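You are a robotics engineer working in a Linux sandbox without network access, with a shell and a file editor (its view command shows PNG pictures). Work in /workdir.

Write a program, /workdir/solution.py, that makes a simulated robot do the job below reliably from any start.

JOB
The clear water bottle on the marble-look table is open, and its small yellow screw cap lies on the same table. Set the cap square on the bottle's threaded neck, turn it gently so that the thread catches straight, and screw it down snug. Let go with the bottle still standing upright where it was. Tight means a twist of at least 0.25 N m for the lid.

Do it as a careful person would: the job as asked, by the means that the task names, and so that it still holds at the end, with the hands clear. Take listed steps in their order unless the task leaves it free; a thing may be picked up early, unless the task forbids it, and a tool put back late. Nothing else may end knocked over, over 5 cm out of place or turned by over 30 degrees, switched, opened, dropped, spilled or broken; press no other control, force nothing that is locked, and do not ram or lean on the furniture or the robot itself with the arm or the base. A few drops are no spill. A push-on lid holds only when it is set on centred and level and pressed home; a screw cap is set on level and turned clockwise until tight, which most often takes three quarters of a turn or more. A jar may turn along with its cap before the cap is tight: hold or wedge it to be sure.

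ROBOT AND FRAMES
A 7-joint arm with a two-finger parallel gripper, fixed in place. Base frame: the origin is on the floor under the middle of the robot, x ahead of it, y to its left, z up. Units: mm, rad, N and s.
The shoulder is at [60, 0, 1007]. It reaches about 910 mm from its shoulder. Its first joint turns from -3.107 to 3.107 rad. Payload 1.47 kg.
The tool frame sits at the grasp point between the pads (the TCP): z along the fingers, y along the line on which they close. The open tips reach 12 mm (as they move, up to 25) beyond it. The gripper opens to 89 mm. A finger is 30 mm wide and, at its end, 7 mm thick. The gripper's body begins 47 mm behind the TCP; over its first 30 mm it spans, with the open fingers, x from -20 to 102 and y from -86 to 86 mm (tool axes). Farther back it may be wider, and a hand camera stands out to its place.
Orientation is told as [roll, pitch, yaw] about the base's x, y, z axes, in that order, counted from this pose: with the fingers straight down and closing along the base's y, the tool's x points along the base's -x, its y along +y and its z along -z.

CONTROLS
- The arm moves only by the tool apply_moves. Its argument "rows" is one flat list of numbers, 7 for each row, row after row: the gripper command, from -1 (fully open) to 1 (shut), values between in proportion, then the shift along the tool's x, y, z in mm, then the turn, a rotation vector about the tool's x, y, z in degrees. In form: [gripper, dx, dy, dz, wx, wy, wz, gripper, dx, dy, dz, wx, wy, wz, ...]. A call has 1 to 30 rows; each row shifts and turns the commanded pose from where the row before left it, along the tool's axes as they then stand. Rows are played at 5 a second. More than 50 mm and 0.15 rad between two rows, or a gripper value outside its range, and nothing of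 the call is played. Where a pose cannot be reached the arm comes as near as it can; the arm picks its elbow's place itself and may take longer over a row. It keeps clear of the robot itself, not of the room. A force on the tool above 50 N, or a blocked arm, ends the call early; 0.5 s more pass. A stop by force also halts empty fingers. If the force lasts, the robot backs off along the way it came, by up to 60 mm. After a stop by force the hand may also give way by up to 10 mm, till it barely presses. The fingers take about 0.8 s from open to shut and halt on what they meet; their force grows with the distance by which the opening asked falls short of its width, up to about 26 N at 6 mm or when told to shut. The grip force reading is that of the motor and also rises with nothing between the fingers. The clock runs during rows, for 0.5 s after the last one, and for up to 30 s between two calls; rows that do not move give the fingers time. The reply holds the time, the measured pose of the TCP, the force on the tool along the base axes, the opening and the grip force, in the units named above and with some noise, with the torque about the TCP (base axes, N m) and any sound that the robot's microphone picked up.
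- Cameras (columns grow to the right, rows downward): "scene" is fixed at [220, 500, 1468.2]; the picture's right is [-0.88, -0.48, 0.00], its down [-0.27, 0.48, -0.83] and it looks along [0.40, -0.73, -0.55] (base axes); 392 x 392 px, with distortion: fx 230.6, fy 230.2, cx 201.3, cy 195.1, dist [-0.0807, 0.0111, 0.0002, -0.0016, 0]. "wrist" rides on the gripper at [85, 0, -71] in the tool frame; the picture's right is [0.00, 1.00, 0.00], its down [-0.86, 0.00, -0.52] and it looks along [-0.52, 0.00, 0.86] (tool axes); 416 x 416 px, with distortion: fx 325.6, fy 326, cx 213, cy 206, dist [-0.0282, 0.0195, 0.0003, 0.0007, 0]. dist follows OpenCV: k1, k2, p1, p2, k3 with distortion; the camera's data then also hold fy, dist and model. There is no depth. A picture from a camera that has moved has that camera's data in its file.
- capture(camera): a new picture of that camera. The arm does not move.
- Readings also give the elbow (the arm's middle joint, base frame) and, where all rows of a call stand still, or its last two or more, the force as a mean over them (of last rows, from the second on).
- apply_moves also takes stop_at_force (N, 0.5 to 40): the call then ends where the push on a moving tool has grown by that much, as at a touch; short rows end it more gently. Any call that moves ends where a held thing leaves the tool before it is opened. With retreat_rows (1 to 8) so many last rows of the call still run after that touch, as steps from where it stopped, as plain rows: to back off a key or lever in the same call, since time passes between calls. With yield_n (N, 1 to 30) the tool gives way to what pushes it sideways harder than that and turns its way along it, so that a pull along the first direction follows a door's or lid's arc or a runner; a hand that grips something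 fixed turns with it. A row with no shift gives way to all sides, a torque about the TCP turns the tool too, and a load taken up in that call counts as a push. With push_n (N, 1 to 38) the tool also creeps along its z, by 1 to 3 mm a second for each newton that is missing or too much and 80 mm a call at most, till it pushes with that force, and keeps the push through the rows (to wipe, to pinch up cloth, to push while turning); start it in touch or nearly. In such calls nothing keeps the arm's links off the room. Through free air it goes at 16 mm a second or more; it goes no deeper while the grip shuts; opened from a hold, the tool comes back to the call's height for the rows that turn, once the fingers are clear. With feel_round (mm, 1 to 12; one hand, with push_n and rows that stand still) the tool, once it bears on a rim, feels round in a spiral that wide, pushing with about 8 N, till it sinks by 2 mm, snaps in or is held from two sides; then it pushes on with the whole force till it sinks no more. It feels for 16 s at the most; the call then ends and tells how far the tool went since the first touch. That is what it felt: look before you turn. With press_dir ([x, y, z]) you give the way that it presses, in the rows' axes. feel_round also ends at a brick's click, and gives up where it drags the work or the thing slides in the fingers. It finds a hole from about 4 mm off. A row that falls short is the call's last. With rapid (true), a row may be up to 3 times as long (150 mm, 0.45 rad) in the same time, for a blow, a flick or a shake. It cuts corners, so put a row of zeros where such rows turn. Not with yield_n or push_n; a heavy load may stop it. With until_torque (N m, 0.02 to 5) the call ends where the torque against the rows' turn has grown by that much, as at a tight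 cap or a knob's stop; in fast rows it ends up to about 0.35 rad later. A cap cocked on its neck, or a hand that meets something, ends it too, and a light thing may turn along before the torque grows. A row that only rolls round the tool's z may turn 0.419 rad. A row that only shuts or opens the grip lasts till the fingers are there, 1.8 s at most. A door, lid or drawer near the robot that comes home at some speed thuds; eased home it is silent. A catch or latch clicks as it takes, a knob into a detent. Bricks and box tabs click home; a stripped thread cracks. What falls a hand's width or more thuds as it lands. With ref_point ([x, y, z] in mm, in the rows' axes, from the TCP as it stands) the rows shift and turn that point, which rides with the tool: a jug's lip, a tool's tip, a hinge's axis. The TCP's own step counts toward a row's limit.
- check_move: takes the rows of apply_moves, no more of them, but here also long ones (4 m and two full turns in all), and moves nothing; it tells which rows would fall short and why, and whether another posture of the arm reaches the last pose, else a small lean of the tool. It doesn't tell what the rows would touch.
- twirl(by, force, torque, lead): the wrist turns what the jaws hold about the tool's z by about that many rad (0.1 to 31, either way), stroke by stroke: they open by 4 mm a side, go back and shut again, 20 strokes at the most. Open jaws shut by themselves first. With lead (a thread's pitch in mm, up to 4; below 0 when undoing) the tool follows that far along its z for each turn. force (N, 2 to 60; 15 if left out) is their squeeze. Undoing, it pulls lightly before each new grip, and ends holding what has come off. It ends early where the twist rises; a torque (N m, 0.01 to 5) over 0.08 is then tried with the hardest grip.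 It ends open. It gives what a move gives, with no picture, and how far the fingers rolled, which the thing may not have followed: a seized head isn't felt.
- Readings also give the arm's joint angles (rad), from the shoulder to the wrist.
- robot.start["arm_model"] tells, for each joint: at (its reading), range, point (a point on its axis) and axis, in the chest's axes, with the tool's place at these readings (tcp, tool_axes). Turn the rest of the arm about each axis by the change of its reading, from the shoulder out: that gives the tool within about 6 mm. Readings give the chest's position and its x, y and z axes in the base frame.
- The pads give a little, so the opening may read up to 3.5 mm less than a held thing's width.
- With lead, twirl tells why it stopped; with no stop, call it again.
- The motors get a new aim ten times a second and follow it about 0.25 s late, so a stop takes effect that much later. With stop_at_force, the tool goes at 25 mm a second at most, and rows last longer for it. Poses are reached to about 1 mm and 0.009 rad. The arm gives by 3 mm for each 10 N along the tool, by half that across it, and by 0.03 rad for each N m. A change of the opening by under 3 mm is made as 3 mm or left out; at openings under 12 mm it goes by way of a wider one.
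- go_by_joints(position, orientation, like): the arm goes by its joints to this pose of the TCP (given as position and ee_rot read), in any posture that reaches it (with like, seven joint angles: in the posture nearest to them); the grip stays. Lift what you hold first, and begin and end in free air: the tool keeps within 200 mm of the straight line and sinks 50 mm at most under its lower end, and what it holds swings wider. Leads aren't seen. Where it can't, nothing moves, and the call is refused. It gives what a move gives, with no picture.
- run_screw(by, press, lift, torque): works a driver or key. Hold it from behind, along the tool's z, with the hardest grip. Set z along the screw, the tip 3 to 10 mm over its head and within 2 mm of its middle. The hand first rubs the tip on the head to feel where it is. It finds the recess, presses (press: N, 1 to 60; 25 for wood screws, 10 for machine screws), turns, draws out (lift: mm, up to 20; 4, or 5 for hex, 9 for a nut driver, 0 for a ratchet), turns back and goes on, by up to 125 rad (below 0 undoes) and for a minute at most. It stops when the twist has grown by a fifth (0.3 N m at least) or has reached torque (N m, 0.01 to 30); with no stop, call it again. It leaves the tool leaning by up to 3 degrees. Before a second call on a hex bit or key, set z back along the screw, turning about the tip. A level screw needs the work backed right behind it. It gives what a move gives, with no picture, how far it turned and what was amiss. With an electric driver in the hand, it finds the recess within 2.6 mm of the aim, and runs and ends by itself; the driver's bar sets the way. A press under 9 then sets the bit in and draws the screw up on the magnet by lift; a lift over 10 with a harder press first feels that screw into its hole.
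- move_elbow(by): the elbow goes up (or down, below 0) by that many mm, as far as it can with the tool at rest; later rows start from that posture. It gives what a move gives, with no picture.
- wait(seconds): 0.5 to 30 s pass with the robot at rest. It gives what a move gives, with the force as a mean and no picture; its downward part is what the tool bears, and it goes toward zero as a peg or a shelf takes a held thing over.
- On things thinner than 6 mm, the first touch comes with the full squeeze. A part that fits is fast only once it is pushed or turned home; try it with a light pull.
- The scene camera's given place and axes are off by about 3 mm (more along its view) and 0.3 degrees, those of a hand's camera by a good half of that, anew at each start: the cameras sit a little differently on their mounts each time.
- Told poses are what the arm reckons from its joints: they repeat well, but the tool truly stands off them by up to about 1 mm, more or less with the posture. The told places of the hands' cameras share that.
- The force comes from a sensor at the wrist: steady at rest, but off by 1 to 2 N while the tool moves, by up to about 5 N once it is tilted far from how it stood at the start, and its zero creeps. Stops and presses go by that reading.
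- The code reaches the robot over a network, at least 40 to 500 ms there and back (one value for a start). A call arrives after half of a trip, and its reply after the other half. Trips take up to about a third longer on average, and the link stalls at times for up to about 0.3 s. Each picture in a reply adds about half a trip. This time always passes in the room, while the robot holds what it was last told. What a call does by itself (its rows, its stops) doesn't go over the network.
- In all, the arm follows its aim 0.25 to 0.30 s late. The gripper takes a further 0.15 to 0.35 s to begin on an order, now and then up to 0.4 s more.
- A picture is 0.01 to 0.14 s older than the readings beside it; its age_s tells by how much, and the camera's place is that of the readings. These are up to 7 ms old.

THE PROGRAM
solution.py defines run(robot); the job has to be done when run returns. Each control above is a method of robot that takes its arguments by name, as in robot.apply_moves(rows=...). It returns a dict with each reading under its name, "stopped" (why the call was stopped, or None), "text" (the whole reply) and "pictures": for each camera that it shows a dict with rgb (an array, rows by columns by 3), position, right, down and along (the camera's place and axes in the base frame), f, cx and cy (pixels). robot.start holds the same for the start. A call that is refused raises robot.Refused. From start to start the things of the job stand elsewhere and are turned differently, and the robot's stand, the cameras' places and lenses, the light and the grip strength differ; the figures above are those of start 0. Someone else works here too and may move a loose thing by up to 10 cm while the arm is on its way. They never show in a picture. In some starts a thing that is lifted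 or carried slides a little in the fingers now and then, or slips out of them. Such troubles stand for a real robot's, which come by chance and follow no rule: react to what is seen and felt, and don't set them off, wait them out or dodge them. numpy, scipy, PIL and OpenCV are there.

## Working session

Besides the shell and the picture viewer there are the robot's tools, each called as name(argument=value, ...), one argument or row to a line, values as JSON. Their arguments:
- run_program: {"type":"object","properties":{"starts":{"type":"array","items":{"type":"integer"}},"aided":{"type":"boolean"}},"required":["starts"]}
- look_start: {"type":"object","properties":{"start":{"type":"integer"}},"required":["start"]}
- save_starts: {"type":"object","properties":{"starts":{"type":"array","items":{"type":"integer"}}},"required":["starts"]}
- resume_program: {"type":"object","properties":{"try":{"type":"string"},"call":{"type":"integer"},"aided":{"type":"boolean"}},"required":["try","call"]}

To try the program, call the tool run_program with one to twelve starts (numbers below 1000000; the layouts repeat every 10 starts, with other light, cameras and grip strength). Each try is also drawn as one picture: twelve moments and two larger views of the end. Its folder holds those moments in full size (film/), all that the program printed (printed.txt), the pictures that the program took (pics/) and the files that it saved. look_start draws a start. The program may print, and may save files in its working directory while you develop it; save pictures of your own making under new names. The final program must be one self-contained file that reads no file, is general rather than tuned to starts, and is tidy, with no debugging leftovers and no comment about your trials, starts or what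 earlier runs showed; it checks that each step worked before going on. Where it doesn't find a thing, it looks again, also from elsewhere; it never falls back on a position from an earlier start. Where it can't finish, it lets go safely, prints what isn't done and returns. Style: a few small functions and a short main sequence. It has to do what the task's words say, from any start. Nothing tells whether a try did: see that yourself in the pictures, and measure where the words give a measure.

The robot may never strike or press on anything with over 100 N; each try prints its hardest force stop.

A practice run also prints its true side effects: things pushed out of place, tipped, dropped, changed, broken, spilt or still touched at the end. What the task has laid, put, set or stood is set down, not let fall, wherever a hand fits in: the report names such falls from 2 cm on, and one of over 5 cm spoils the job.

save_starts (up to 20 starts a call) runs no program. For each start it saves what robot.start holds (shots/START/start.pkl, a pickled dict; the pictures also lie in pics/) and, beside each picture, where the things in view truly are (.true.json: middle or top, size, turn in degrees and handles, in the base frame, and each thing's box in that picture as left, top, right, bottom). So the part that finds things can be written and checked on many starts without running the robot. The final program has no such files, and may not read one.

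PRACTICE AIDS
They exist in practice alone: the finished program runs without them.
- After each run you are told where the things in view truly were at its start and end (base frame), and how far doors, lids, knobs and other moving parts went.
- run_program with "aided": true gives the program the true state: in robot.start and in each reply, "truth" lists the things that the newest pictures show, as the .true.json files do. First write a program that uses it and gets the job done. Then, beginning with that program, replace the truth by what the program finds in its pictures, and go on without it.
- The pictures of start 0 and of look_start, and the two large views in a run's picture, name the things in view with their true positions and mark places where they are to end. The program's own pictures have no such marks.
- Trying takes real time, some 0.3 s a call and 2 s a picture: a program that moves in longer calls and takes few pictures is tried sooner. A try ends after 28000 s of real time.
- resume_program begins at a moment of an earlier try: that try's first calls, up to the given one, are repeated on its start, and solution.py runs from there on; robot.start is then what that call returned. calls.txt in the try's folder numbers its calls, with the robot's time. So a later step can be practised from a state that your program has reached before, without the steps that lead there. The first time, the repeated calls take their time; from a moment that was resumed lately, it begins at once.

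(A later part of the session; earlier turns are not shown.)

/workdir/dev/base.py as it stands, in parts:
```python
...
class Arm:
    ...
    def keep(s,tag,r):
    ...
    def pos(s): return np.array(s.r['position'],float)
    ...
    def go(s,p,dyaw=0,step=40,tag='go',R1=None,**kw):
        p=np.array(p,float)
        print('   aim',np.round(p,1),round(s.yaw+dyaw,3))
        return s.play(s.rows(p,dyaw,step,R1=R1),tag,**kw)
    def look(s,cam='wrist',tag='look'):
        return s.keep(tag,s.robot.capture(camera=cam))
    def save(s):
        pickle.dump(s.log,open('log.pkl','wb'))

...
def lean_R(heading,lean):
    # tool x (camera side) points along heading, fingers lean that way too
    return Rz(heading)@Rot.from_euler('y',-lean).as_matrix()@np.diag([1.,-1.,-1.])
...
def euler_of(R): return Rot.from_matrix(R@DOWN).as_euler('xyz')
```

View /workdir/dev/z.png

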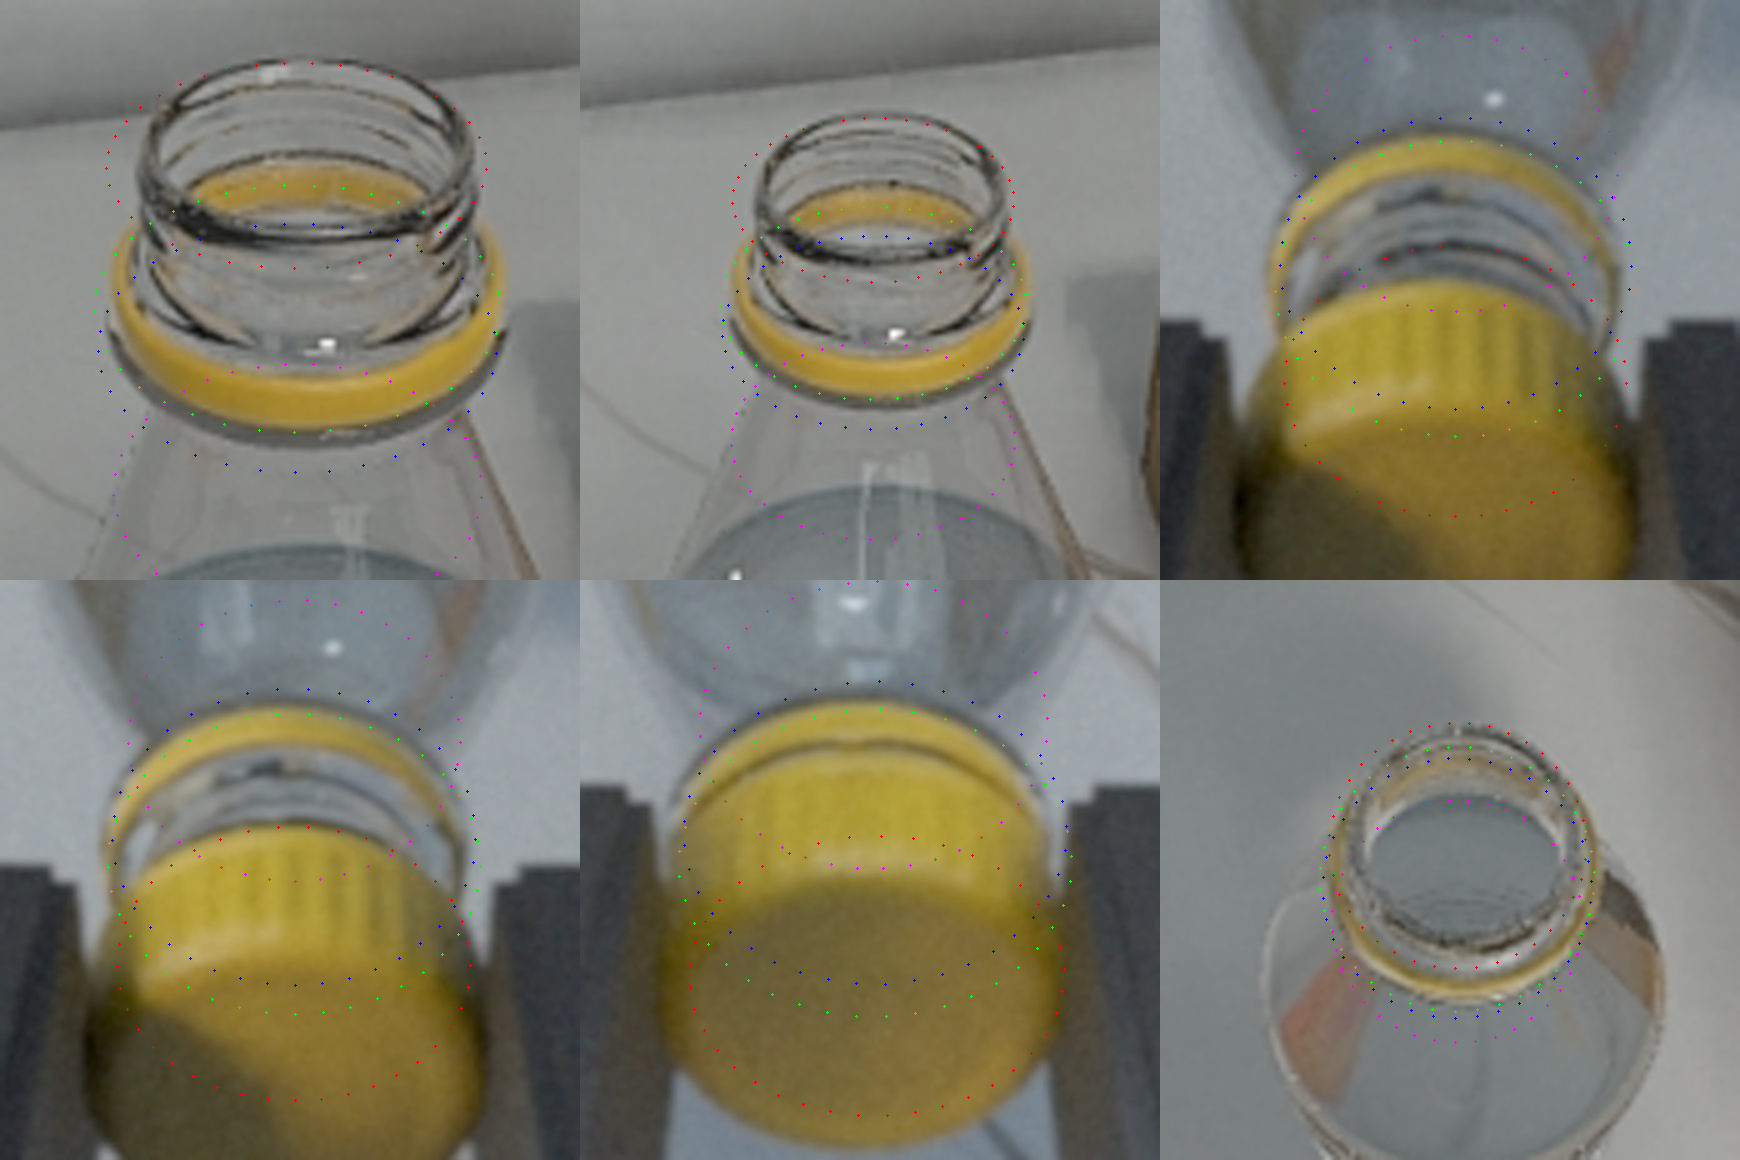

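```bash
cd /workdir; cat > dev/e14.py <<'E'
def run(robot):
    a=Arm(robot)
    a.go([a.pos[0],a.pos[1],max(1300,a.pos[2])])
    S=np.array([60,0,0.])
    for L,r,z,like,azs in [(70,240,1300,[-1.2,0,0.8,0,0.8,0],[1.2,0.8,0.4,0.0]),(50,380,1400,[-0.8,0,1.5,0,1.1,0],[0.4,0.8])]:
      for az in azs:
        u=np.array([np.cos(az),np.sin(az),0])
        R1=lean_R(az,np.radians(L))
        try:
            a.keep('joints',robot.go_by_joints(position=list(S+r*u+[0,0,z]),orientation=list(euler_of(R1)),like=[az]+like))
        except robot.Refused as e:
            print('refused',e); continue
        print(a.r['joint angles'],a.r['elbow'])
        a.look()
    a.keep('shut',robot.apply_moves(rows=[1,0,0,0,0,0,0]*6))
    a.save()
E
cat dev/base.py dev/e14.py > solution.py
```

```text
(no output)
```

run_program(
  starts=[0,1,2,3,4,5,6,7,8,9,17,19],
)

```text
start 0: the program ran to its end; ended at 9 s after 10 calls; force stops 0; side effects: none; picture: runs/018_start0/film.png
truly, at the start (base frame, mm): water bottle middle [469.0, 229.0, 986.0], turned -107.0 degrees
truly, at the end (base frame, mm): water bottle middle [469.0, 229.0, 986.0], turned -107.0 degrees
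0 start 0.0 [379.4, -97.9, 1260.4] [0.0, 0.0, 0.0] F [0.0, 0.0, 0.0] T [0.0, 0.0, 0.0] w 88.9 0.0  
   aim [ 379.4  -97.9 1300. ] 0.0
1 go 0.8 [379.2, -97.4, 1300.1] [-0.001, 0.0, 0.002] F [-0.2, 0.0, -0.1] T [0.02, -0.03, 0.0] w 88.9 0.0  
refused it found no way there; nothing moved
refused it found no way there; nothing moved
refused it found no way there; nothing moved
refused it found no way there; nothing moved
2 joints 4.5 [410.2, 148.2, 1399.7] [0.005, 0.871, -2.737] F [0.1, -0.2, -0.4] T [0.08, -0.01, -0.01] w 88.9 0.2  
[0.386, -0.62, 0.007, 1.719, 0.009, 1.171, -0.009] [-58.0, -46.9, 1276.0]
4 joints 5.9 [324.5, 272.8, 1400.4] [-0.004, 0.873, -2.342] F [0.2, -0.2, -0.2] T [0.1, 0.02, 0.0] w 88.9 0.0  
[0.775, -0.621, 0.01, 1.719, 0.019, 1.171, -0.014] [-31.9, -88.9, 1275.9]
6 shut 9.2 [324.3, 272.8, 1400.2] [0.0, 0.873, -2.34] F [0.0, -0.4, -0.1] T [0.1, 0.0, 0.0] w 0.0 19.1 mean force: [0.06, -0.47, -0.14]

start 1: the program ran to its end; ended at 11 s after 10 calls; force stops 0; side effects: none; picture: runs/018_start1/film.png
truly, at the start (base frame, mm): water bottle middle [662.0, 392.0, 986.0], turned -17.0 degrees
truly, at the end (base frame, mm): water bottle middle [662.0, 392.0, 986.0], turned -17.0 degrees
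0 start 0.0 [356.4, -4.6, 1239.8] [-0.001, 0.0, 0.0] F [0.0, 0.0, 0.0] T [0.0, 0.0, 0.0] w 88.8 0.1  
   aim [ 356.4   -4.6 1300. ] 0.0
1 go 1.1 [356.0, -4.1, 1300.0] [-0.003, 0.0, 0.0] F [0.0, 0.0, 0.1] T [0.01, 0.0, -0.01] w 88.8 0.0  
refused it found no way there; nothing moved
refused it found no way there; nothing moved
refused it found no way there; nothing moved
refused it found no way there; nothing moved
2 joints 6.0 [409.9, 148.3, 1399.9] [0.005, 0.872, -2.742] F [-0.3, -0.2, 0.0] T [0.01, -0.03, 0.0] w 88.8 0.1  
[0.389, -0.621, 0.009, 1.721, 0.0, 1.169, 0.0] [-58.1, -48.0, 1276.0]
4 joints 7.8 [324.9, 273.0, 1399.9] [0.009, 0.871, -2.339] F [0.2, -0.3, 0.1] T [0.01, 0.03, 0.02] w 88.8 0.1  
[0.777, -0.621, 0.014, 1.721, 0.007, 1.169, -0.007] [-31.1, -89.0, 1275.9]
6 shut 11.3 [325.0, 272.8, 1399.9] [0.007, 0.871, -2.34] F [0.2, -0.2, 0.0] T [0.01, 0.02, 0.02] w 0.0 17.4 mean force: [0.14, -0.09, -0.17]

start 2: the program ran to its end; ended at 13 s after 10 calls; force stops 0; side effects: none; picture: runs/018_start2/film.png
truly, at the start (base frame, mm): water bottle middle [401.0, 223.0, 986.0], turned -176.0 degrees
truly, at the end (base frame, mm): water bottle middle [401.0, 223.0, 986.0], turned -176.0 degrees
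0 start 0.0 [339.2, 117.4, 1259.7] [0.0, -0.002, 0.002] F [0.0, 0.0, 0.0] T [0.0, 0.0, 0.0] w 88.8 0.0  
   aim [ 339.2  117.4 1300. ] 0.002
1 go 1.2 [339.2, 117.0, 1300.0] [0.0, -0.002, 0.002] F [0.0, -0.1, -0.1] T [0.03, -0.01, 0.01] w 88.8 0.0  
refused it found no way there; nothing moved
refused it found no way there; nothing moved
refused it found no way there; nothing moved
refused it found no way there; nothing moved
2 joints 6.9 [409.7, 147.8, 1400.3] [0.0, 0.869, -2.74] F [-0.1, 0.2, -0.3] T [-0.01, -0.07, -0.02] w 88.8 0.0  
[0.403, -0.62, -0.002, 1.717, -0.002, 1.175, 0.0] [-57.1, -49.9, 1276.0]
4 joints 9.2 [324.8, 273.0, 1399.9] [-0.002, 0.874, -2.346] F [0.3, 0.0, -0.4] T [0.02, -0.01, 0.04] w 88.8 0.1  
[0.77, -0.623, 0.014, 1.724, 0.019, 1.166, -0.01] [-32.8, -89.0, 1275.9]
6 shut 13.0 [324.8, 273.0, 1400.0] [-0.004, 0.876, -2.348] F [0.4, -0.1, -0.3] T [0.03, 0.0, 0.06] w 0.0 21.9 mean force: [0.33, -0.06, -0.34]

start 3: the program ran to its end; ended at 9 s after 10 calls; force stops 0; side effects: none; picture: runs/018_start3/film.png
truly, at the start (base frame, mm): water bottle middle [542.0, 268.0, 986.0], turned 168.0 degrees
truly, at the end (base frame, mm): water bottle middle [542.0, 268.0, 986.0], turned 168.0 degrees
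0 start 0.0 [312.3, 72.0, 1268.6] [0.003, -0.002, 0.002] F [0.0, 0.0, 0.0] T [0.0, 0.0, 0.0] w 88.8 0.1  
   aim [ 312.3   72.  1300. ] 0.002
1 go 0.8 [312.2, 71.7, 1299.9] [0.003, -0.002, 0.002] F [0.1, 0.1, 0.0] T [0.0, 0.01, 0.0] w 88.8 0.0  
refused it found no way there; nothing moved
refused it found no way there; nothing moved
refused it found no way there; nothing moved
refused it found no way there; nothing moved
2 joints 4.5 [410.1, 147.8, 1400.0] [0.003, 0.876, -2.74] F [-0.3, 0.3, 0.2] T [-0.04, 0.0, -0.04] w 88.8 0.0  
[0.394, -0.625, 0.003, 1.726, 0.002, 1.164, -0.002] [-59.1, -49.1, 1275.1]
4 joints 5.9 [324.2, 273.5, 1399.5] [0.007, 0.874, -2.341] F [-0.2, 0.5, 0.2] T [-0.06, 0.0, -0.05] w 88.8 0.0  
[0.771, -0.623, 0.016, 1.724, 0.014, 1.166, -0.009] [-31.9, -89.2, 1276.0]
6 shut 8.8 [324.4, 273.0, 1399.6] [0.005, 0.874, -2.341] F [-0.5, 0.2, 0.2] T [-0.04, -0.02, -0.05] w 0.0 22.0 mean force: [-0.35, 0.34, 0.2]

start 4: the program ran to its end; ended at 11 s after 10 calls; force stops 0; side effects: none; picture: runs/018_start4/film.png
truly, at the start (base frame, mm): water bottle middle [481.0, 366.0, 986.0], turned -135.0 degrees
truly, at the end (base frame, mm): water bottle middle [481.0, 366.0, 986.0], turned -135.0 degrees
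0 start 0.0 [318.6, -31.7, 1268.1] [-0.002, 0.0, 0.002] F [0.0, 0.0, 0.0] T [0.0, 0.0, 0.0] w 88.9 0.1  
   aim [ 318.6  -31.7 1300. ] 0.002
1 go 0.8 [318.0, -32.2, 1300.2] [0.0, -0.001, 0.002] F [-0.2, 0.0, -0.2] T [-0.02, -0.04, 0.01] w 88.9 0.1  
refused it found no way there; nothing moved
refused it found no way there; nothing moved
refused it found no way there; nothing moved
refused it found no way there; nothing moved
2 joints 5.4 [410.4, 147.7, 1399.9] [0.002, 0.875, -2.742] F [-0.3, 0.0, 0.0] T [0.0, -0.05, -0.01] w 88.9 0.1  
[0.398, -0.621, 0.002, 1.723, -0.002, 1.168, 0.002] [-57.9, -49.2, 1275.8]
4 joints 7.1 [323.8, 272.7, 1400.7] [-0.002, 0.873, -2.342] F [-0.1, -0.1, 0.3] T [-0.01, 0.01, -0.01] w 88.9 0.1  
[0.78, -0.621, 0.01, 1.717, 0.014, 1.173, -0.009] [-30.9, -89.8, 1276.0]
6 shut 10.4 [324.9, 272.2, 1399.7] [-0.005, 0.873, -2.344] F [-0.5, 0.0, 0.2] T [-0.01, -0.04, -0.03] w 0.0 20.9 mean force: [-0.4, -0.03, 0.01]

start 5: the program ran to its end; ended at 10 s after 10 calls; force stops 0; side effects: none; picture: runs/018_start5/film.png
truly, at the start (base frame, mm): water bottle middle [575.0, 494.0, 986.0], turned -155.0 degrees
truly, at the end (base frame, mm): water bottle middle [575.0, 494.0, 986.0], turned -155.0 degrees
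0 start 0.0 [373.0, 15.0, 1255.6] [-0.003, -0.002, 0.0] F [0.0, 0.0, 0.0] T [0.0, 0.0, 0.0] w 88.8 0.0  
   aim [ 373.   15. 1300.] 0.0
1 go 1.0 [373.1, 14.4, 1299.7] [-0.002, -0.002, 0.0] F [0.0, 0.2, -0.5] T [-0.03, 0.0, 0.01] w 88.8 0.2  
refused it found no way there; nothing moved
refused it found no way there; nothing moved
refused it found no way there; nothing moved
refused it found no way there; nothing moved
2 joints 5.4 [409.9, 147.7, 1400.2] [0.0, 0.872, -2.74] F [0.7, 0.6, 1.8] T [-0.15, 0.25, 0.0] w 88.8 0.1  
[0.4, -0.62, -0.002, 1.717, 0.002, 1.171, -0.003] [-56.7, -50.1, 1276.1]
4 joints 7.0 [324.8, 272.8, 1399.8] [0.007, 0.869, -2.335] F [0.4, 0.5, 2.0] T [-0.2, 0.19, 0.01] w 88.8 0.0  
[0.778, -0.62, 0.01, 1.717, 0.012, 1.173, -0.012] [-31.0, -89.0, 1275.9]
6 shut 10.1 [324.5, 272.9, 1400.0] [0.005, 0.869, -2.335] F [0.6, 0.3, 2.1] T [-0.2, 0.22, 0.04] w 0.0 22.6 mean force: [0.61, 0.38, 2.06]

start 6: the program ran to its end; ended at 12 s after 10 calls; force stops 0; side effects: none; picture: runs/018_start6/film.png
truly, at the start (base frame, mm): water bottle middle [339.0, 410.0, 986.0], turned 165.0 degrees
truly, at the end (base frame, mm): water bottle middle [339.0, 410.0, 986.0], turned 165.0 degrees
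0 start 0.0 [310.3, 238.7, 1264.2] [0.0, 0.0, 0.002] F [0.0, 0.0, 0.0] T [0.0, 0.0, 0.0] w 88.8 0.1  
   aim [ 310.3  238.7 1300. ] 0.002
1 go 0.9 [310.6, 238.7, 1299.6] [0.0, 0.0, 0.002] F [0.0, 0.1, -0.1] T [-0.01, -0.01, 0.0] w 88.8 0.0  
refused it found no way there; nothing moved
refused it found no way there; nothing moved
refused it found no way there; nothing moved
refused it found no way there; nothing moved
2 joints 5.9 [409.7, 148.0, 1400.3] [0.0, 0.873, -2.74] F [0.0, -0.7, -2.0] T [0.16, -0.2, 0.08] w 88.8 0.1  
[0.382, -0.621, 0.007, 1.721, 0.014, 1.169, -0.01] [-59.1, -47.2, 1276.1]
4 joints 8.0 [324.6, 272.7, 1399.9] [0.005, 0.871, -2.342] F [0.7, -0.5, -1.7] T [0.19, -0.06, 0.11] w 88.8 0.0  
[0.768, -0.62, 0.017, 1.719, 0.016, 1.173, -0.01] [-31.8, -88.1, 1276.0]
6 shut 11.6 [324.6, 272.6, 1399.9] [0.003, 0.871, -2.335] F [0.8, -0.4, -1.7] T [0.18, -0.05, 0.11] w 0.0 22.4 mean force: [0.78, -0.46, -1.65]

start 7: the program ran to its end; ended at 12 s after 10 calls; force stops 0; side effects: none; picture: runs/018_start7/film.png
truly, at the start (base frame, mm): water bottle middle [559.0, 482.0, 986.0], turned -80.0 degrees
truly, at the end (base frame, mm): water bottle middle [559.0, 482.0, 986.0], turned -80.0 degrees
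0 start 0.0 [82.2, 357.9, 1234.4] [0.0, 0.0, 0.0] F [0.0, 0.0, 0.0] T [0.0, 0.0, 0.0] w 88.8 0.0  
   aim [  82.2  357.9 1300. ] 0.0
1 go 1.1 [82.2, 357.6, 1299.5] [0.002, 0.0, 0.0] F [0.1, 0.1, -0.2] T [-0.02, 0.01, 0.0] w 88.8 0.0  
refused it found no way there; nothing moved
refused it found no way there; nothing moved
refused it found no way there; nothing moved
refused it found no way there; nothing moved
2 joints 5.8 [410.2, 147.9, 1400.3] [-0.005, 0.868, -2.747] F [0.2, -1.5, 0.6] T [0.13, 0.09, 0.17] w 88.8 0.1  
[0.391, -0.616, 0.003, 1.712, 0.007, 1.178, 0.0] [-57.1, -48.1, 1277.1]
4 joints 8.0 [324.5, 272.9, 1399.8] [0.002, 0.875, -2.342] F [0.7, -1.3, -0.4] T [0.17, 0.07, 0.17] w 88.8 0.1  
[0.771, -0.621, 0.016, 1.723, 0.017, 1.168, -0.01] [-32.0, -89.0, 1276.1]
6 shut 12.0 [325.0, 272.6, 1399.8] [-0.003, 0.874, -2.344] F [0.9, -1.6, -0.4] T [0.18, 0.07, 0.2] w 0.0 22.5 mean force: [0.91, -1.56, -0.35]

start 8: the program ran to its end; ended at 11 s after 10 calls; force stops 0; side effects: none; picture: runs/018_start8/film.png
truly, at the start (base frame, mm): water bottle middle [515.0, 374.0, 986.0], turned 60.0 degrees
truly, at the end (base frame, mm): water bottle middle [515.0, 374.0, 986.0], turned 60.0 degrees
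0 start 0.0 [218.7, 324.7, 1277.0] [0.002, 0.001, -0.003] F [0.0, 0.0, 0.0] T [0.0, 0.0, 0.0] w 88.8 0.0  
   aim [ 218.7  324.7 1300. ] -0.003
1 go 0.9 [218.7, 324.7, 1299.6] [0.002, 0.001, -0.003] F [-0.1, 0.2, -0.1] T [-0.02, -0.03, 0.0] w 88.8 0.2  
refused it found no way there; nothing moved
refused it found no way there; nothing moved
refused it found no way there; nothing moved
refused it found no way there; nothing moved
2 joints 5.6 [410.3, 147.5, 1399.4] [0.002, 0.874, -2.74] F [1.5, 0.2, 0.0] T [-0.02, 0.15, 0.08] w 88.8 0.1  
[0.384, -0.623, 0.007, 1.724, 0.01, 1.166, -0.009] [-59.0, -48.0, 1276.0]
4 joints 7.6 [324.9, 272.7, 1399.9] [-0.004, 0.873, -2.346] F [2.8, 0.3, 0.0] T [-0.04, 0.28, 0.23] w 88.8 0.1  
[0.778, -0.621, 0.01, 1.719, 0.016, 1.171, -0.007] [-30.9, -89.0, 1276.2]
6 shut 11.2 [324.9, 272.7, 1399.8] [-0.005, 0.873, -2.348] F [2.3, 0.7, 0.0] T [-0.07, 0.24, 0.17] w 0.0 22.5 mean force: [2.36, 0.7, 0.07]

start 9: the program ran to its end; ended at 9 s after 10 calls; force stops 0; side effects: none; picture: runs/018_start9/film.png
truly, at the start (base frame, mm): water bottle middle [337.0, 221.0, 986.0], turned 118.0 degrees
truly, at the end (base frame, mm): water bottle middle [337.0, 221.0, 986.0], turned 118.0 degrees
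0 start 0.0 [280.8, 153.8, 1314.1] [0.0, 0.0, 0.0] F [0.0, 0.0, 0.0] T [0.0, 0.0, 0.0] w 88.7 0.0  
   aim [ 280.8  153.8 1314.1] 0.0
1 go 0.8 [280.8, 153.8, 1314.1] [0.0, 0.0, 0.0] F [0.0, 0.0, 0.1] T [-0.01, 0.0, 0.0] w 88.7 0.1 mean force: [-0.01, 0.01, -0.01] 
refused it found no way there; nothing moved
refused it found no way there; nothing moved
refused it found no way there; nothing moved
refused it found no way there; nothing moved
2 joints 4.5 [409.6, 147.5, 1400.1] [0.0, 0.869, -2.743] F [-0.1, 0.3, -1.0] T [0.06, -0.11, -0.06] w 88.7 0.0  
[-0.01, -0.639, 0.178, 1.709, 0.29, 1.21, -0.195] [-73.1, 11.1, 1272.8]
4 joints 6.4 [324.9, 272.5, 1400.2] [0.002, 0.873, -2.341] F [0.1, 0.1, -0.9] T [0.1, -0.07, -0.01] w 88.7 0.1  
[0.777, -0.621, 0.01, 1.719, 0.016, 1.171, -0.012] [-31.0, -89.1, 1276.1]
6 shut 9.4 [324.8, 272.7, 1399.8] [0.0, 0.871, -2.341] F [-0.2, 0.3, -0.9] T [0.08, -0.1, -0.06] w 0.0 22.7 mean force: [-0.29, 0.23, -0.82]

start 17: the program ran to its end; ended at 11 s after 10 calls; force stops 0; side effects: none; picture: runs/018_start17/film.png
truly, at the start (base frame, mm): water bottle middle [559.0, 482.0, 986.0], turned -80.0 degrees; lid middle [601.0, 177.0, 886.0], turned -45.0 degrees; white backing paper middle [436.0, 504.0, 884.0], its own corners [[362.0, 509.0, 885.0], [430.0, 432.0, 897.0], [508.0, 499.0, 890.0], [440.0, 577.0, 884.0]], 100% lying open; fragile sticker middle [436.0, 504.0, 884.0], its own corners [[365.0, 509.0, 885.0], [431.0, 436.0, 897.0], [506.0, 499.0, 889.0], [440.0, 574.0, 883.0]], 100% lying open; white backing paper middle [425.0, 521.0, 883.0], its own corners [[353.0, 531.0, 886.0], [415.0, 449.0, 889.0], [498.0, 511.0, 886.0], [435.0, 594.0, 885.0]], 100% lying open; fragile sticker middle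 [425.0, 521.0, 883.0], its own corners [[355.0, 531.0, 886.0], [416.0, 452.0, 888.0], [495.0, 512.0, 886.0], [435.0, 591.0, 885.0]], 100% lying open; white backing paper middle [433.0, 540.0, 883.0], its own corners [[363.0, 563.0, 885.0], [410.0, 470.0, 884.0], [503.0, 518.0, 886.0], [455.0, 610.0, 888.0]], 100% lying open; fragile sticker middle [433.0, 540.0, 883.0], its own corners [[366.0, 562.0, 885.0], [411.0, 473.0, 884.0], [500.0, 519.0, 886.0], [454.0, 607.0, 888.0]], 100% lying open
truly, at the end (base frame, mm): water bottle middle [559.0, 482.0, 986.0], turned -80.0 degrees
0 start 0.0 [366.6, 250.9, 1203.8] [0.0, 0.0, 0.0] F [0.0, 0.0, 0.0] T [0.0, 0.0, 0.0] w 88.8 0.0  
   aim [ 366.6  250.9 1300. ] 0.0
1 go 1.3 [366.6, 250.9, 1300.6] [0.002, -0.002, 0.0] F [-0.1, -0.1, -0.1] T [0.01, -0.01, 0.0] w 88.8 0.0  
refused it found no way there; nothing moved
refused it found no way there; nothing moved
refused it found no way there; nothing moved
refused it found no way there; nothing moved
2 joints 5.5 [409.7, 147.5, 1400.3] [0.002, 0.871, -2.738] F [0.3, -1.5, 1.3] T [0.08, 0.17, 0.16] w 88.8 0.1  
[0.389, -0.62, 0.003, 1.717, 0.009, 1.175, -0.009] [-58.1, -48.0, 1276.1]
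4 joints 7.1 [324.3, 273.0, 1399.8] [0.004, 0.876, -2.342] F [-0.3, -0.9, 0.6] T [0.04, 0.03, 0.07] w 88.8 0.0  
[0.775, -0.623, 0.014, 1.724, 0.012, 1.166, -0.007] [-32.0, -89.1, 1275.0]
6 shut 10.6 [324.7, 272.6, 1399.7] [0.005, 0.874, -2.337] F [-0.1, -0.9, 0.7] T [0.03, 0.04, 0.06] w 0.0 22.5 mean force: [-0.02, -0.83, 0.68]

start 19: the program ran to its end; ended at 10 s after 10 calls; force stops 0; side effects: none; picture: runs/018_start19/film.png
truly, at the start (base frame, mm): water bottle middle [336.0, 221.0, 986.0], turned 118.0 degrees
truly, at the end (base frame, mm): water bottle middle [336.0, 221.0, 986.0], turned 118.0 degrees
0 start 0.0 [320.3, -17.4, 1282.5] [-0.001, 0.0, 0.0] F [0.0, 0.0, 0.0] T [0.0, 0.0, 0.0] w 88.9 0.0  
   aim [ 320.3  -17.4 1300. ] 0.0
1 go 0.8 [320.2, -17.6, 1299.9] [0.0, 0.0, 0.0] F [-0.1, 0.4, -0.2] T [-0.07, -0.01, 0.0] w 88.9 0.1  
refused it found no way there; nothing moved
refused it found no way there; nothing moved
refused it found no way there; nothing moved
refused it found no way there; nothing moved
2 joints 5.0 [409.8, 147.8, 1399.9] [0.005, 0.873, -2.737] F [-0.1, -0.2, -0.7] T [0.07, -0.09, 0.0] w 88.9 0.0  
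[0.393, -0.621, 0.003, 1.721, 0.003, 1.169, -0.005] [-58.0, -49.0, 1276.0]
4 joints 6.5 [324.7, 272.9, 1399.5] [0.007, 0.869, -2.342] F [0.4, -0.7, -0.4] T [0.12, 0.02, 0.08] w 88.9 0.1  
[0.773, -0.62, 0.016, 1.719, 0.012, 1.173, -0.007] [-32.2, -88.0, 1276.1]
6 shut 9.5 [324.6, 272.8, 1399.5] [0.005, 0.869, -2.337] F [0.3, -0.8, -0.7] T [0.15, -0.02, 0.07] w 0.0 17.8 mean force: [0.46, -0.66, -0.61]
```

```bash
cd /workdir; cat > dev/lib.py <<'E'
import pickle,numpy as np,cv2,glob
from PIL import Image
def log(run): return pickle.load(open(run+'/log.pkl','rb'))
def pics(run): return [r['pictures']['wrist'] for t,r,s in log(run) if r.get('pictures') and 'wrist' in r['pictures']]
def sheet(ims,cols,name='dev/z.png'):
    ims=list(ims)
    while len(ims)%cols: ims.append(np.zeros_like(ims[0]))
    Image.fromarray(np.vstack([np.hstack(ims[k:k+cols]) for k in range(0,len(ims),cols)])).save(name)
def lab(im,t):
    im=np.ascontiguousarray(im).copy(); cv2.putText(im,str(t),(5,20),0,0.6,(255,0,0),2); return im
E
cat > dev/v3.py <<'E'
from lib import *
sheet([lab(pics(f'runs/018_start{s}')[1],s) for s in [0,1,2,3,4,5,6,7,8,9,17,19]],4)
E
python dev/v3.py
```

```text
Traceback (most recent call last):
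  File "/workdir/dev/v3.py", line 2, in <module>
    sheet([lab(pics(f'runs/018_start{s}')[1],s) for s in [0,1,2,3,4,5,6,7,8,9,17,19]],4)
           ~~~^^^^^^^^^^^^^^^^^^^^^^^^^^^^^^^^^
  File "/workdir/dev/lib.py", line 10, in lab
    im=np.ascontiguousarray(im).copy(); cv2.putText(im,str(t),(5,20),0,0.6,(255,0,0),2); return im
                                        ~~~~~~~~~~~^^^^^^^^^^^^^^^^^^^^^^^^^^^^^^^^^^^^
cv2.error: OpenCV(4.12.0) :-1: error: (-5:Bad argument) in function 'putText'
> Overload resolution failed:
>  - img data type = object is not supported
>  - Expected Ptr<cv::UMat> for argument 'img'
```

View /workdir/dev/z.png

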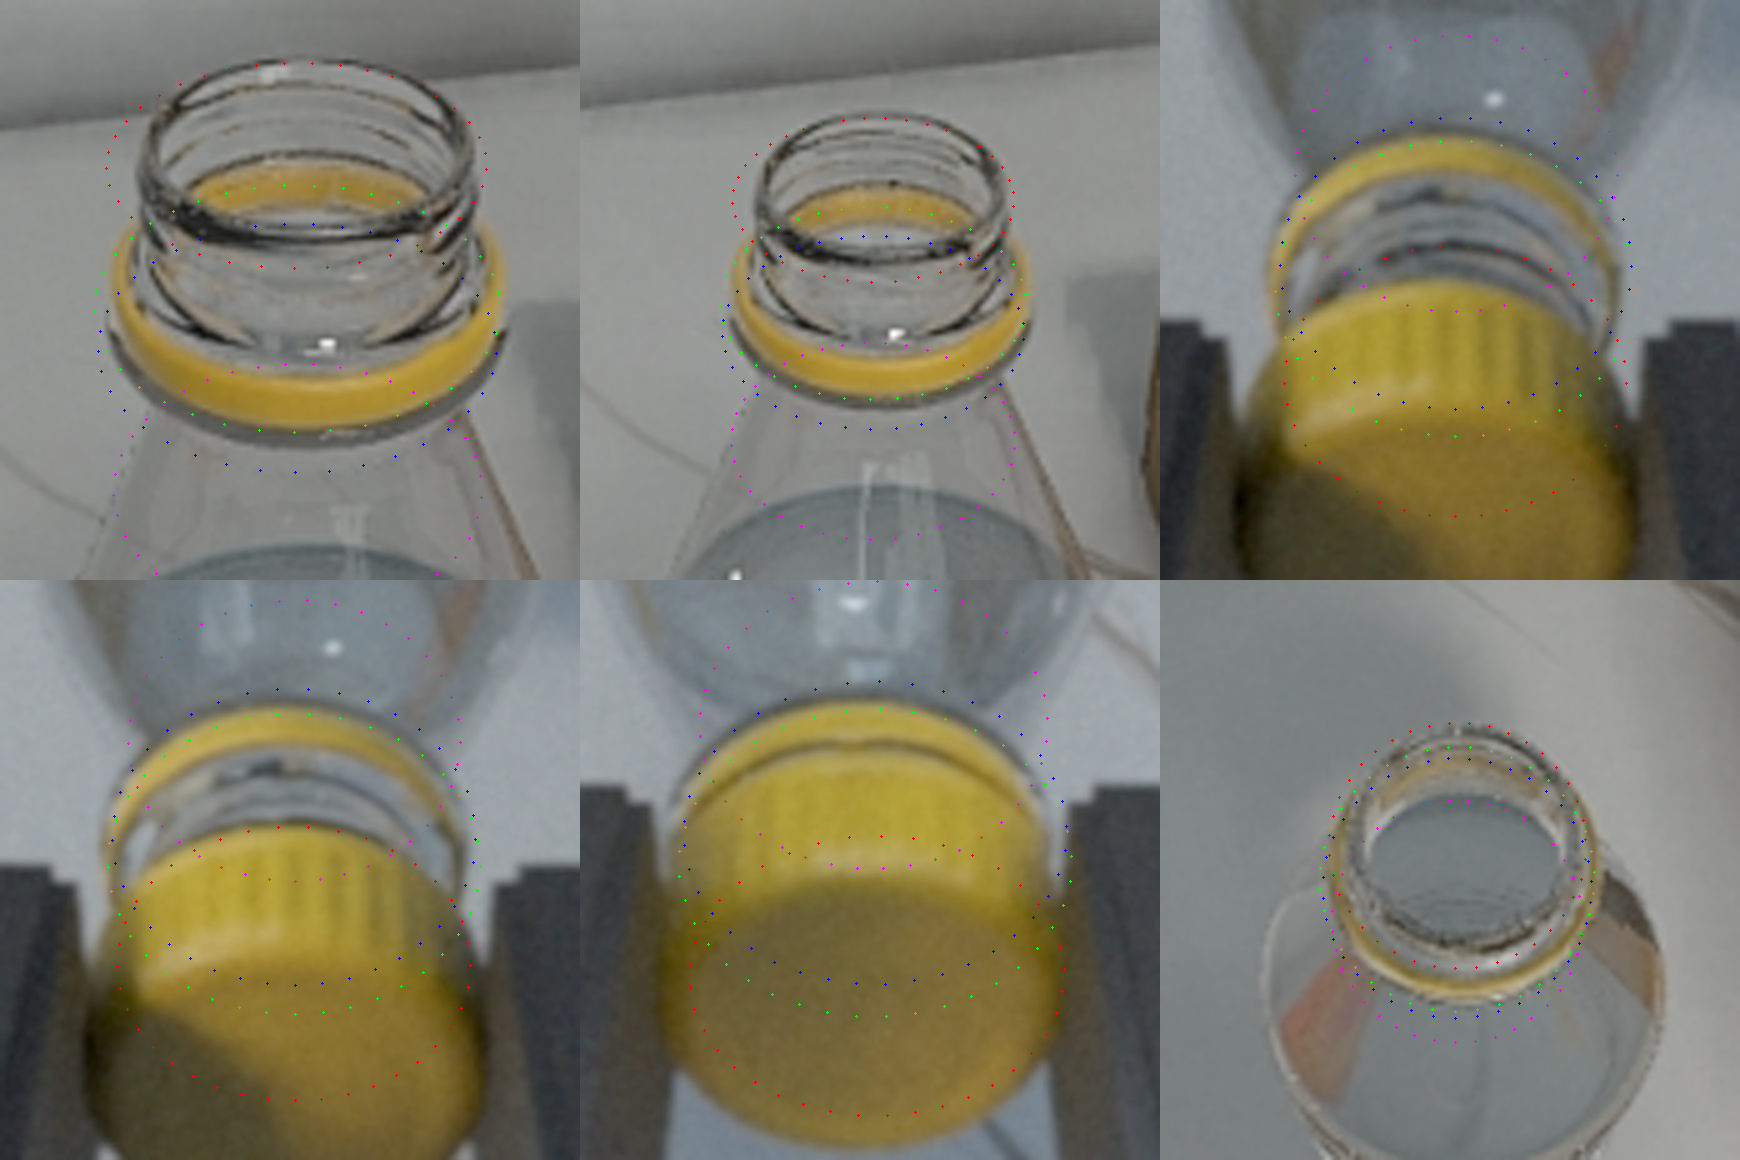

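```bash
cd /workdir; sed -i "s/\[1\],s)/[1]['rgb'],s)/" dev/v3.py; python dev/v3.py
```

```text
(no output)
```

View /workdir/dev/z.png

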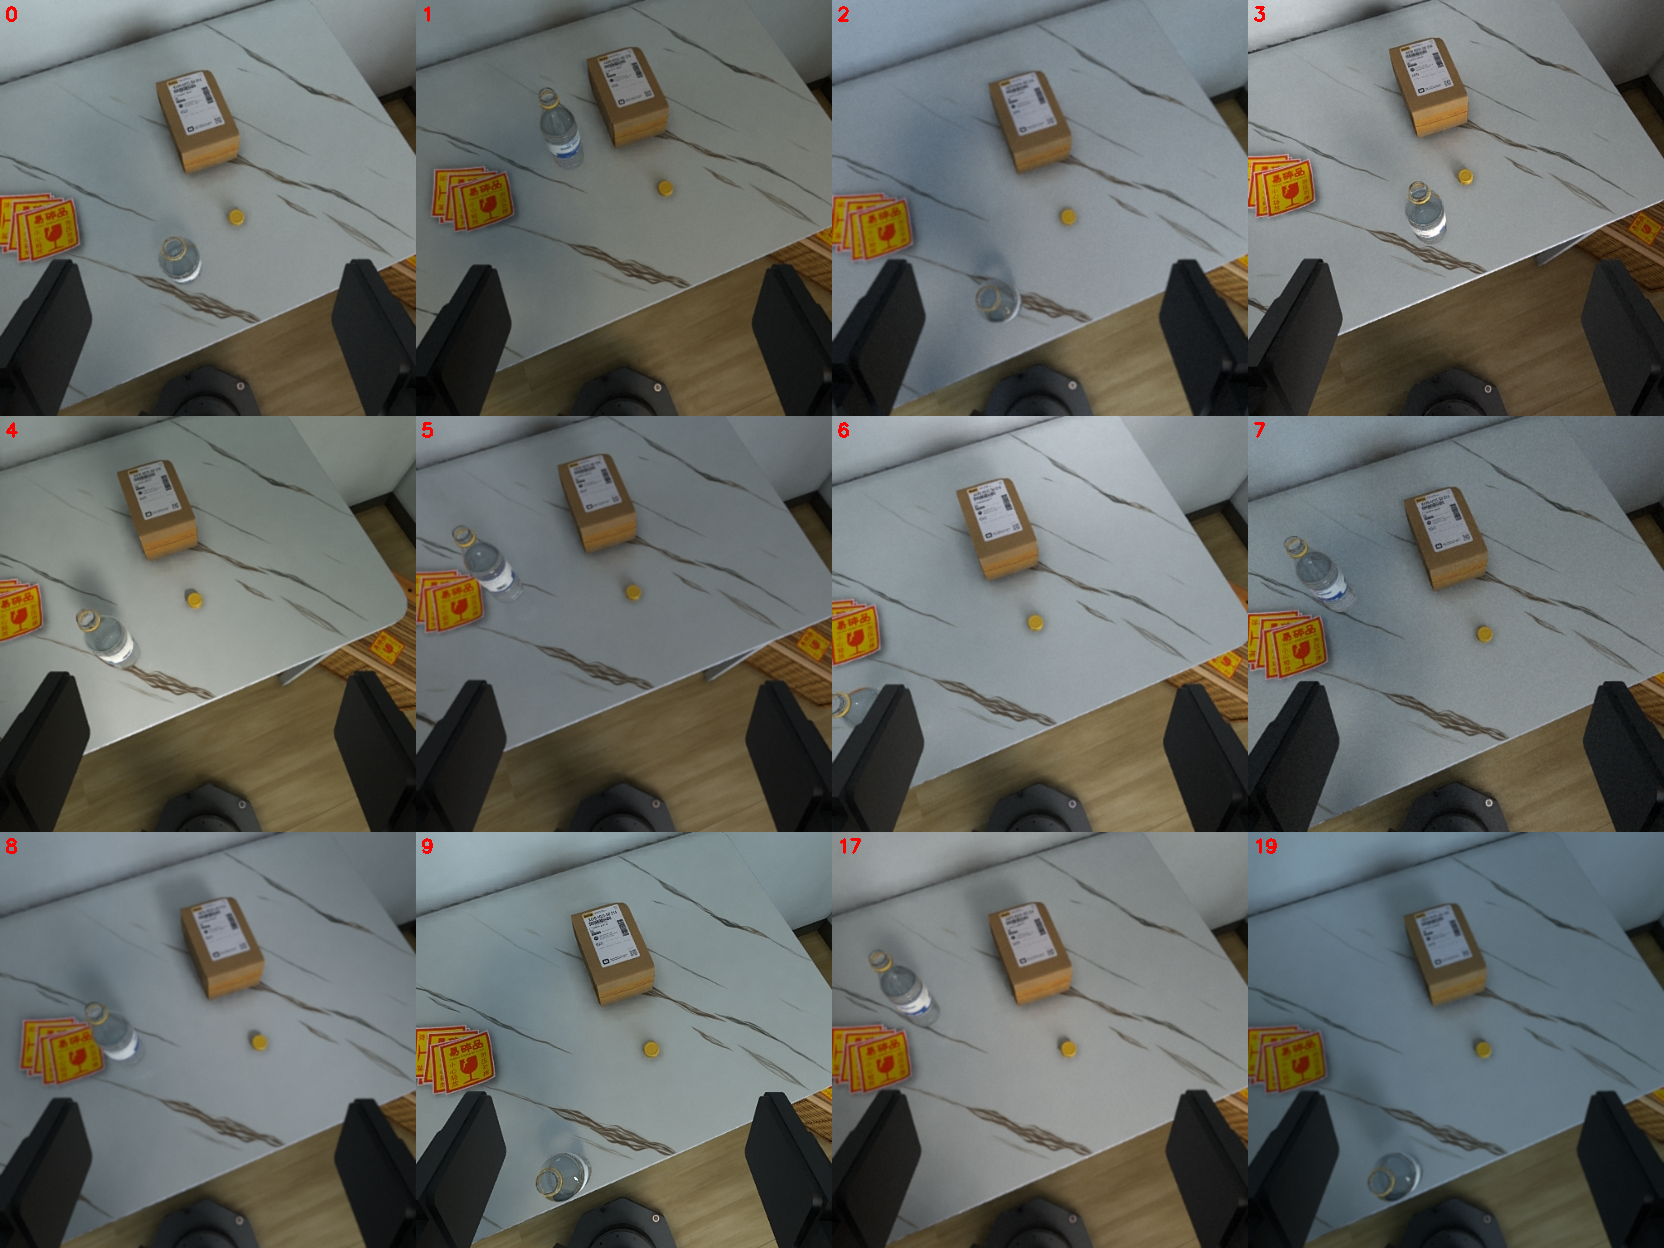

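```bash
cd /workdir; cat > dev/v4.py <<'E'
from lib import *
def chroma(p):
    rgb=cv2.GaussianBlur(p['rgb'].astype(np.float32),(0,0),0.6)
    rgb/=np.median(rgb[rgb[...,2]>=np.median(rgb[...,2])],axis=0)
    r,g,b=np.moveaxis(rgb,2,0); t=r+g+b+0.15
    return (g-b)/t,(r-g)/t
ims=[]
for s in [0,2,3,7,8,19]:
    p=pics(f'runs/018_start{s}')[1]
    Y,Rd=chroma(p)
    ims.append(lab(cv2.applyColorMap(np.clip(Y*600,0,255).astype(np.uint8),cv2.COLORMAP_TURBO)[...,::-1],s))
    ims.append(lab(cv2.applyColorMap(np.clip(Rd*600,0,255).astype(np.uint8),cv2.COLORMAP_TURBO)[...,::-1],s))
sheet(ims,4)
E
python dev/v4.py
```

```text
(no output)
```

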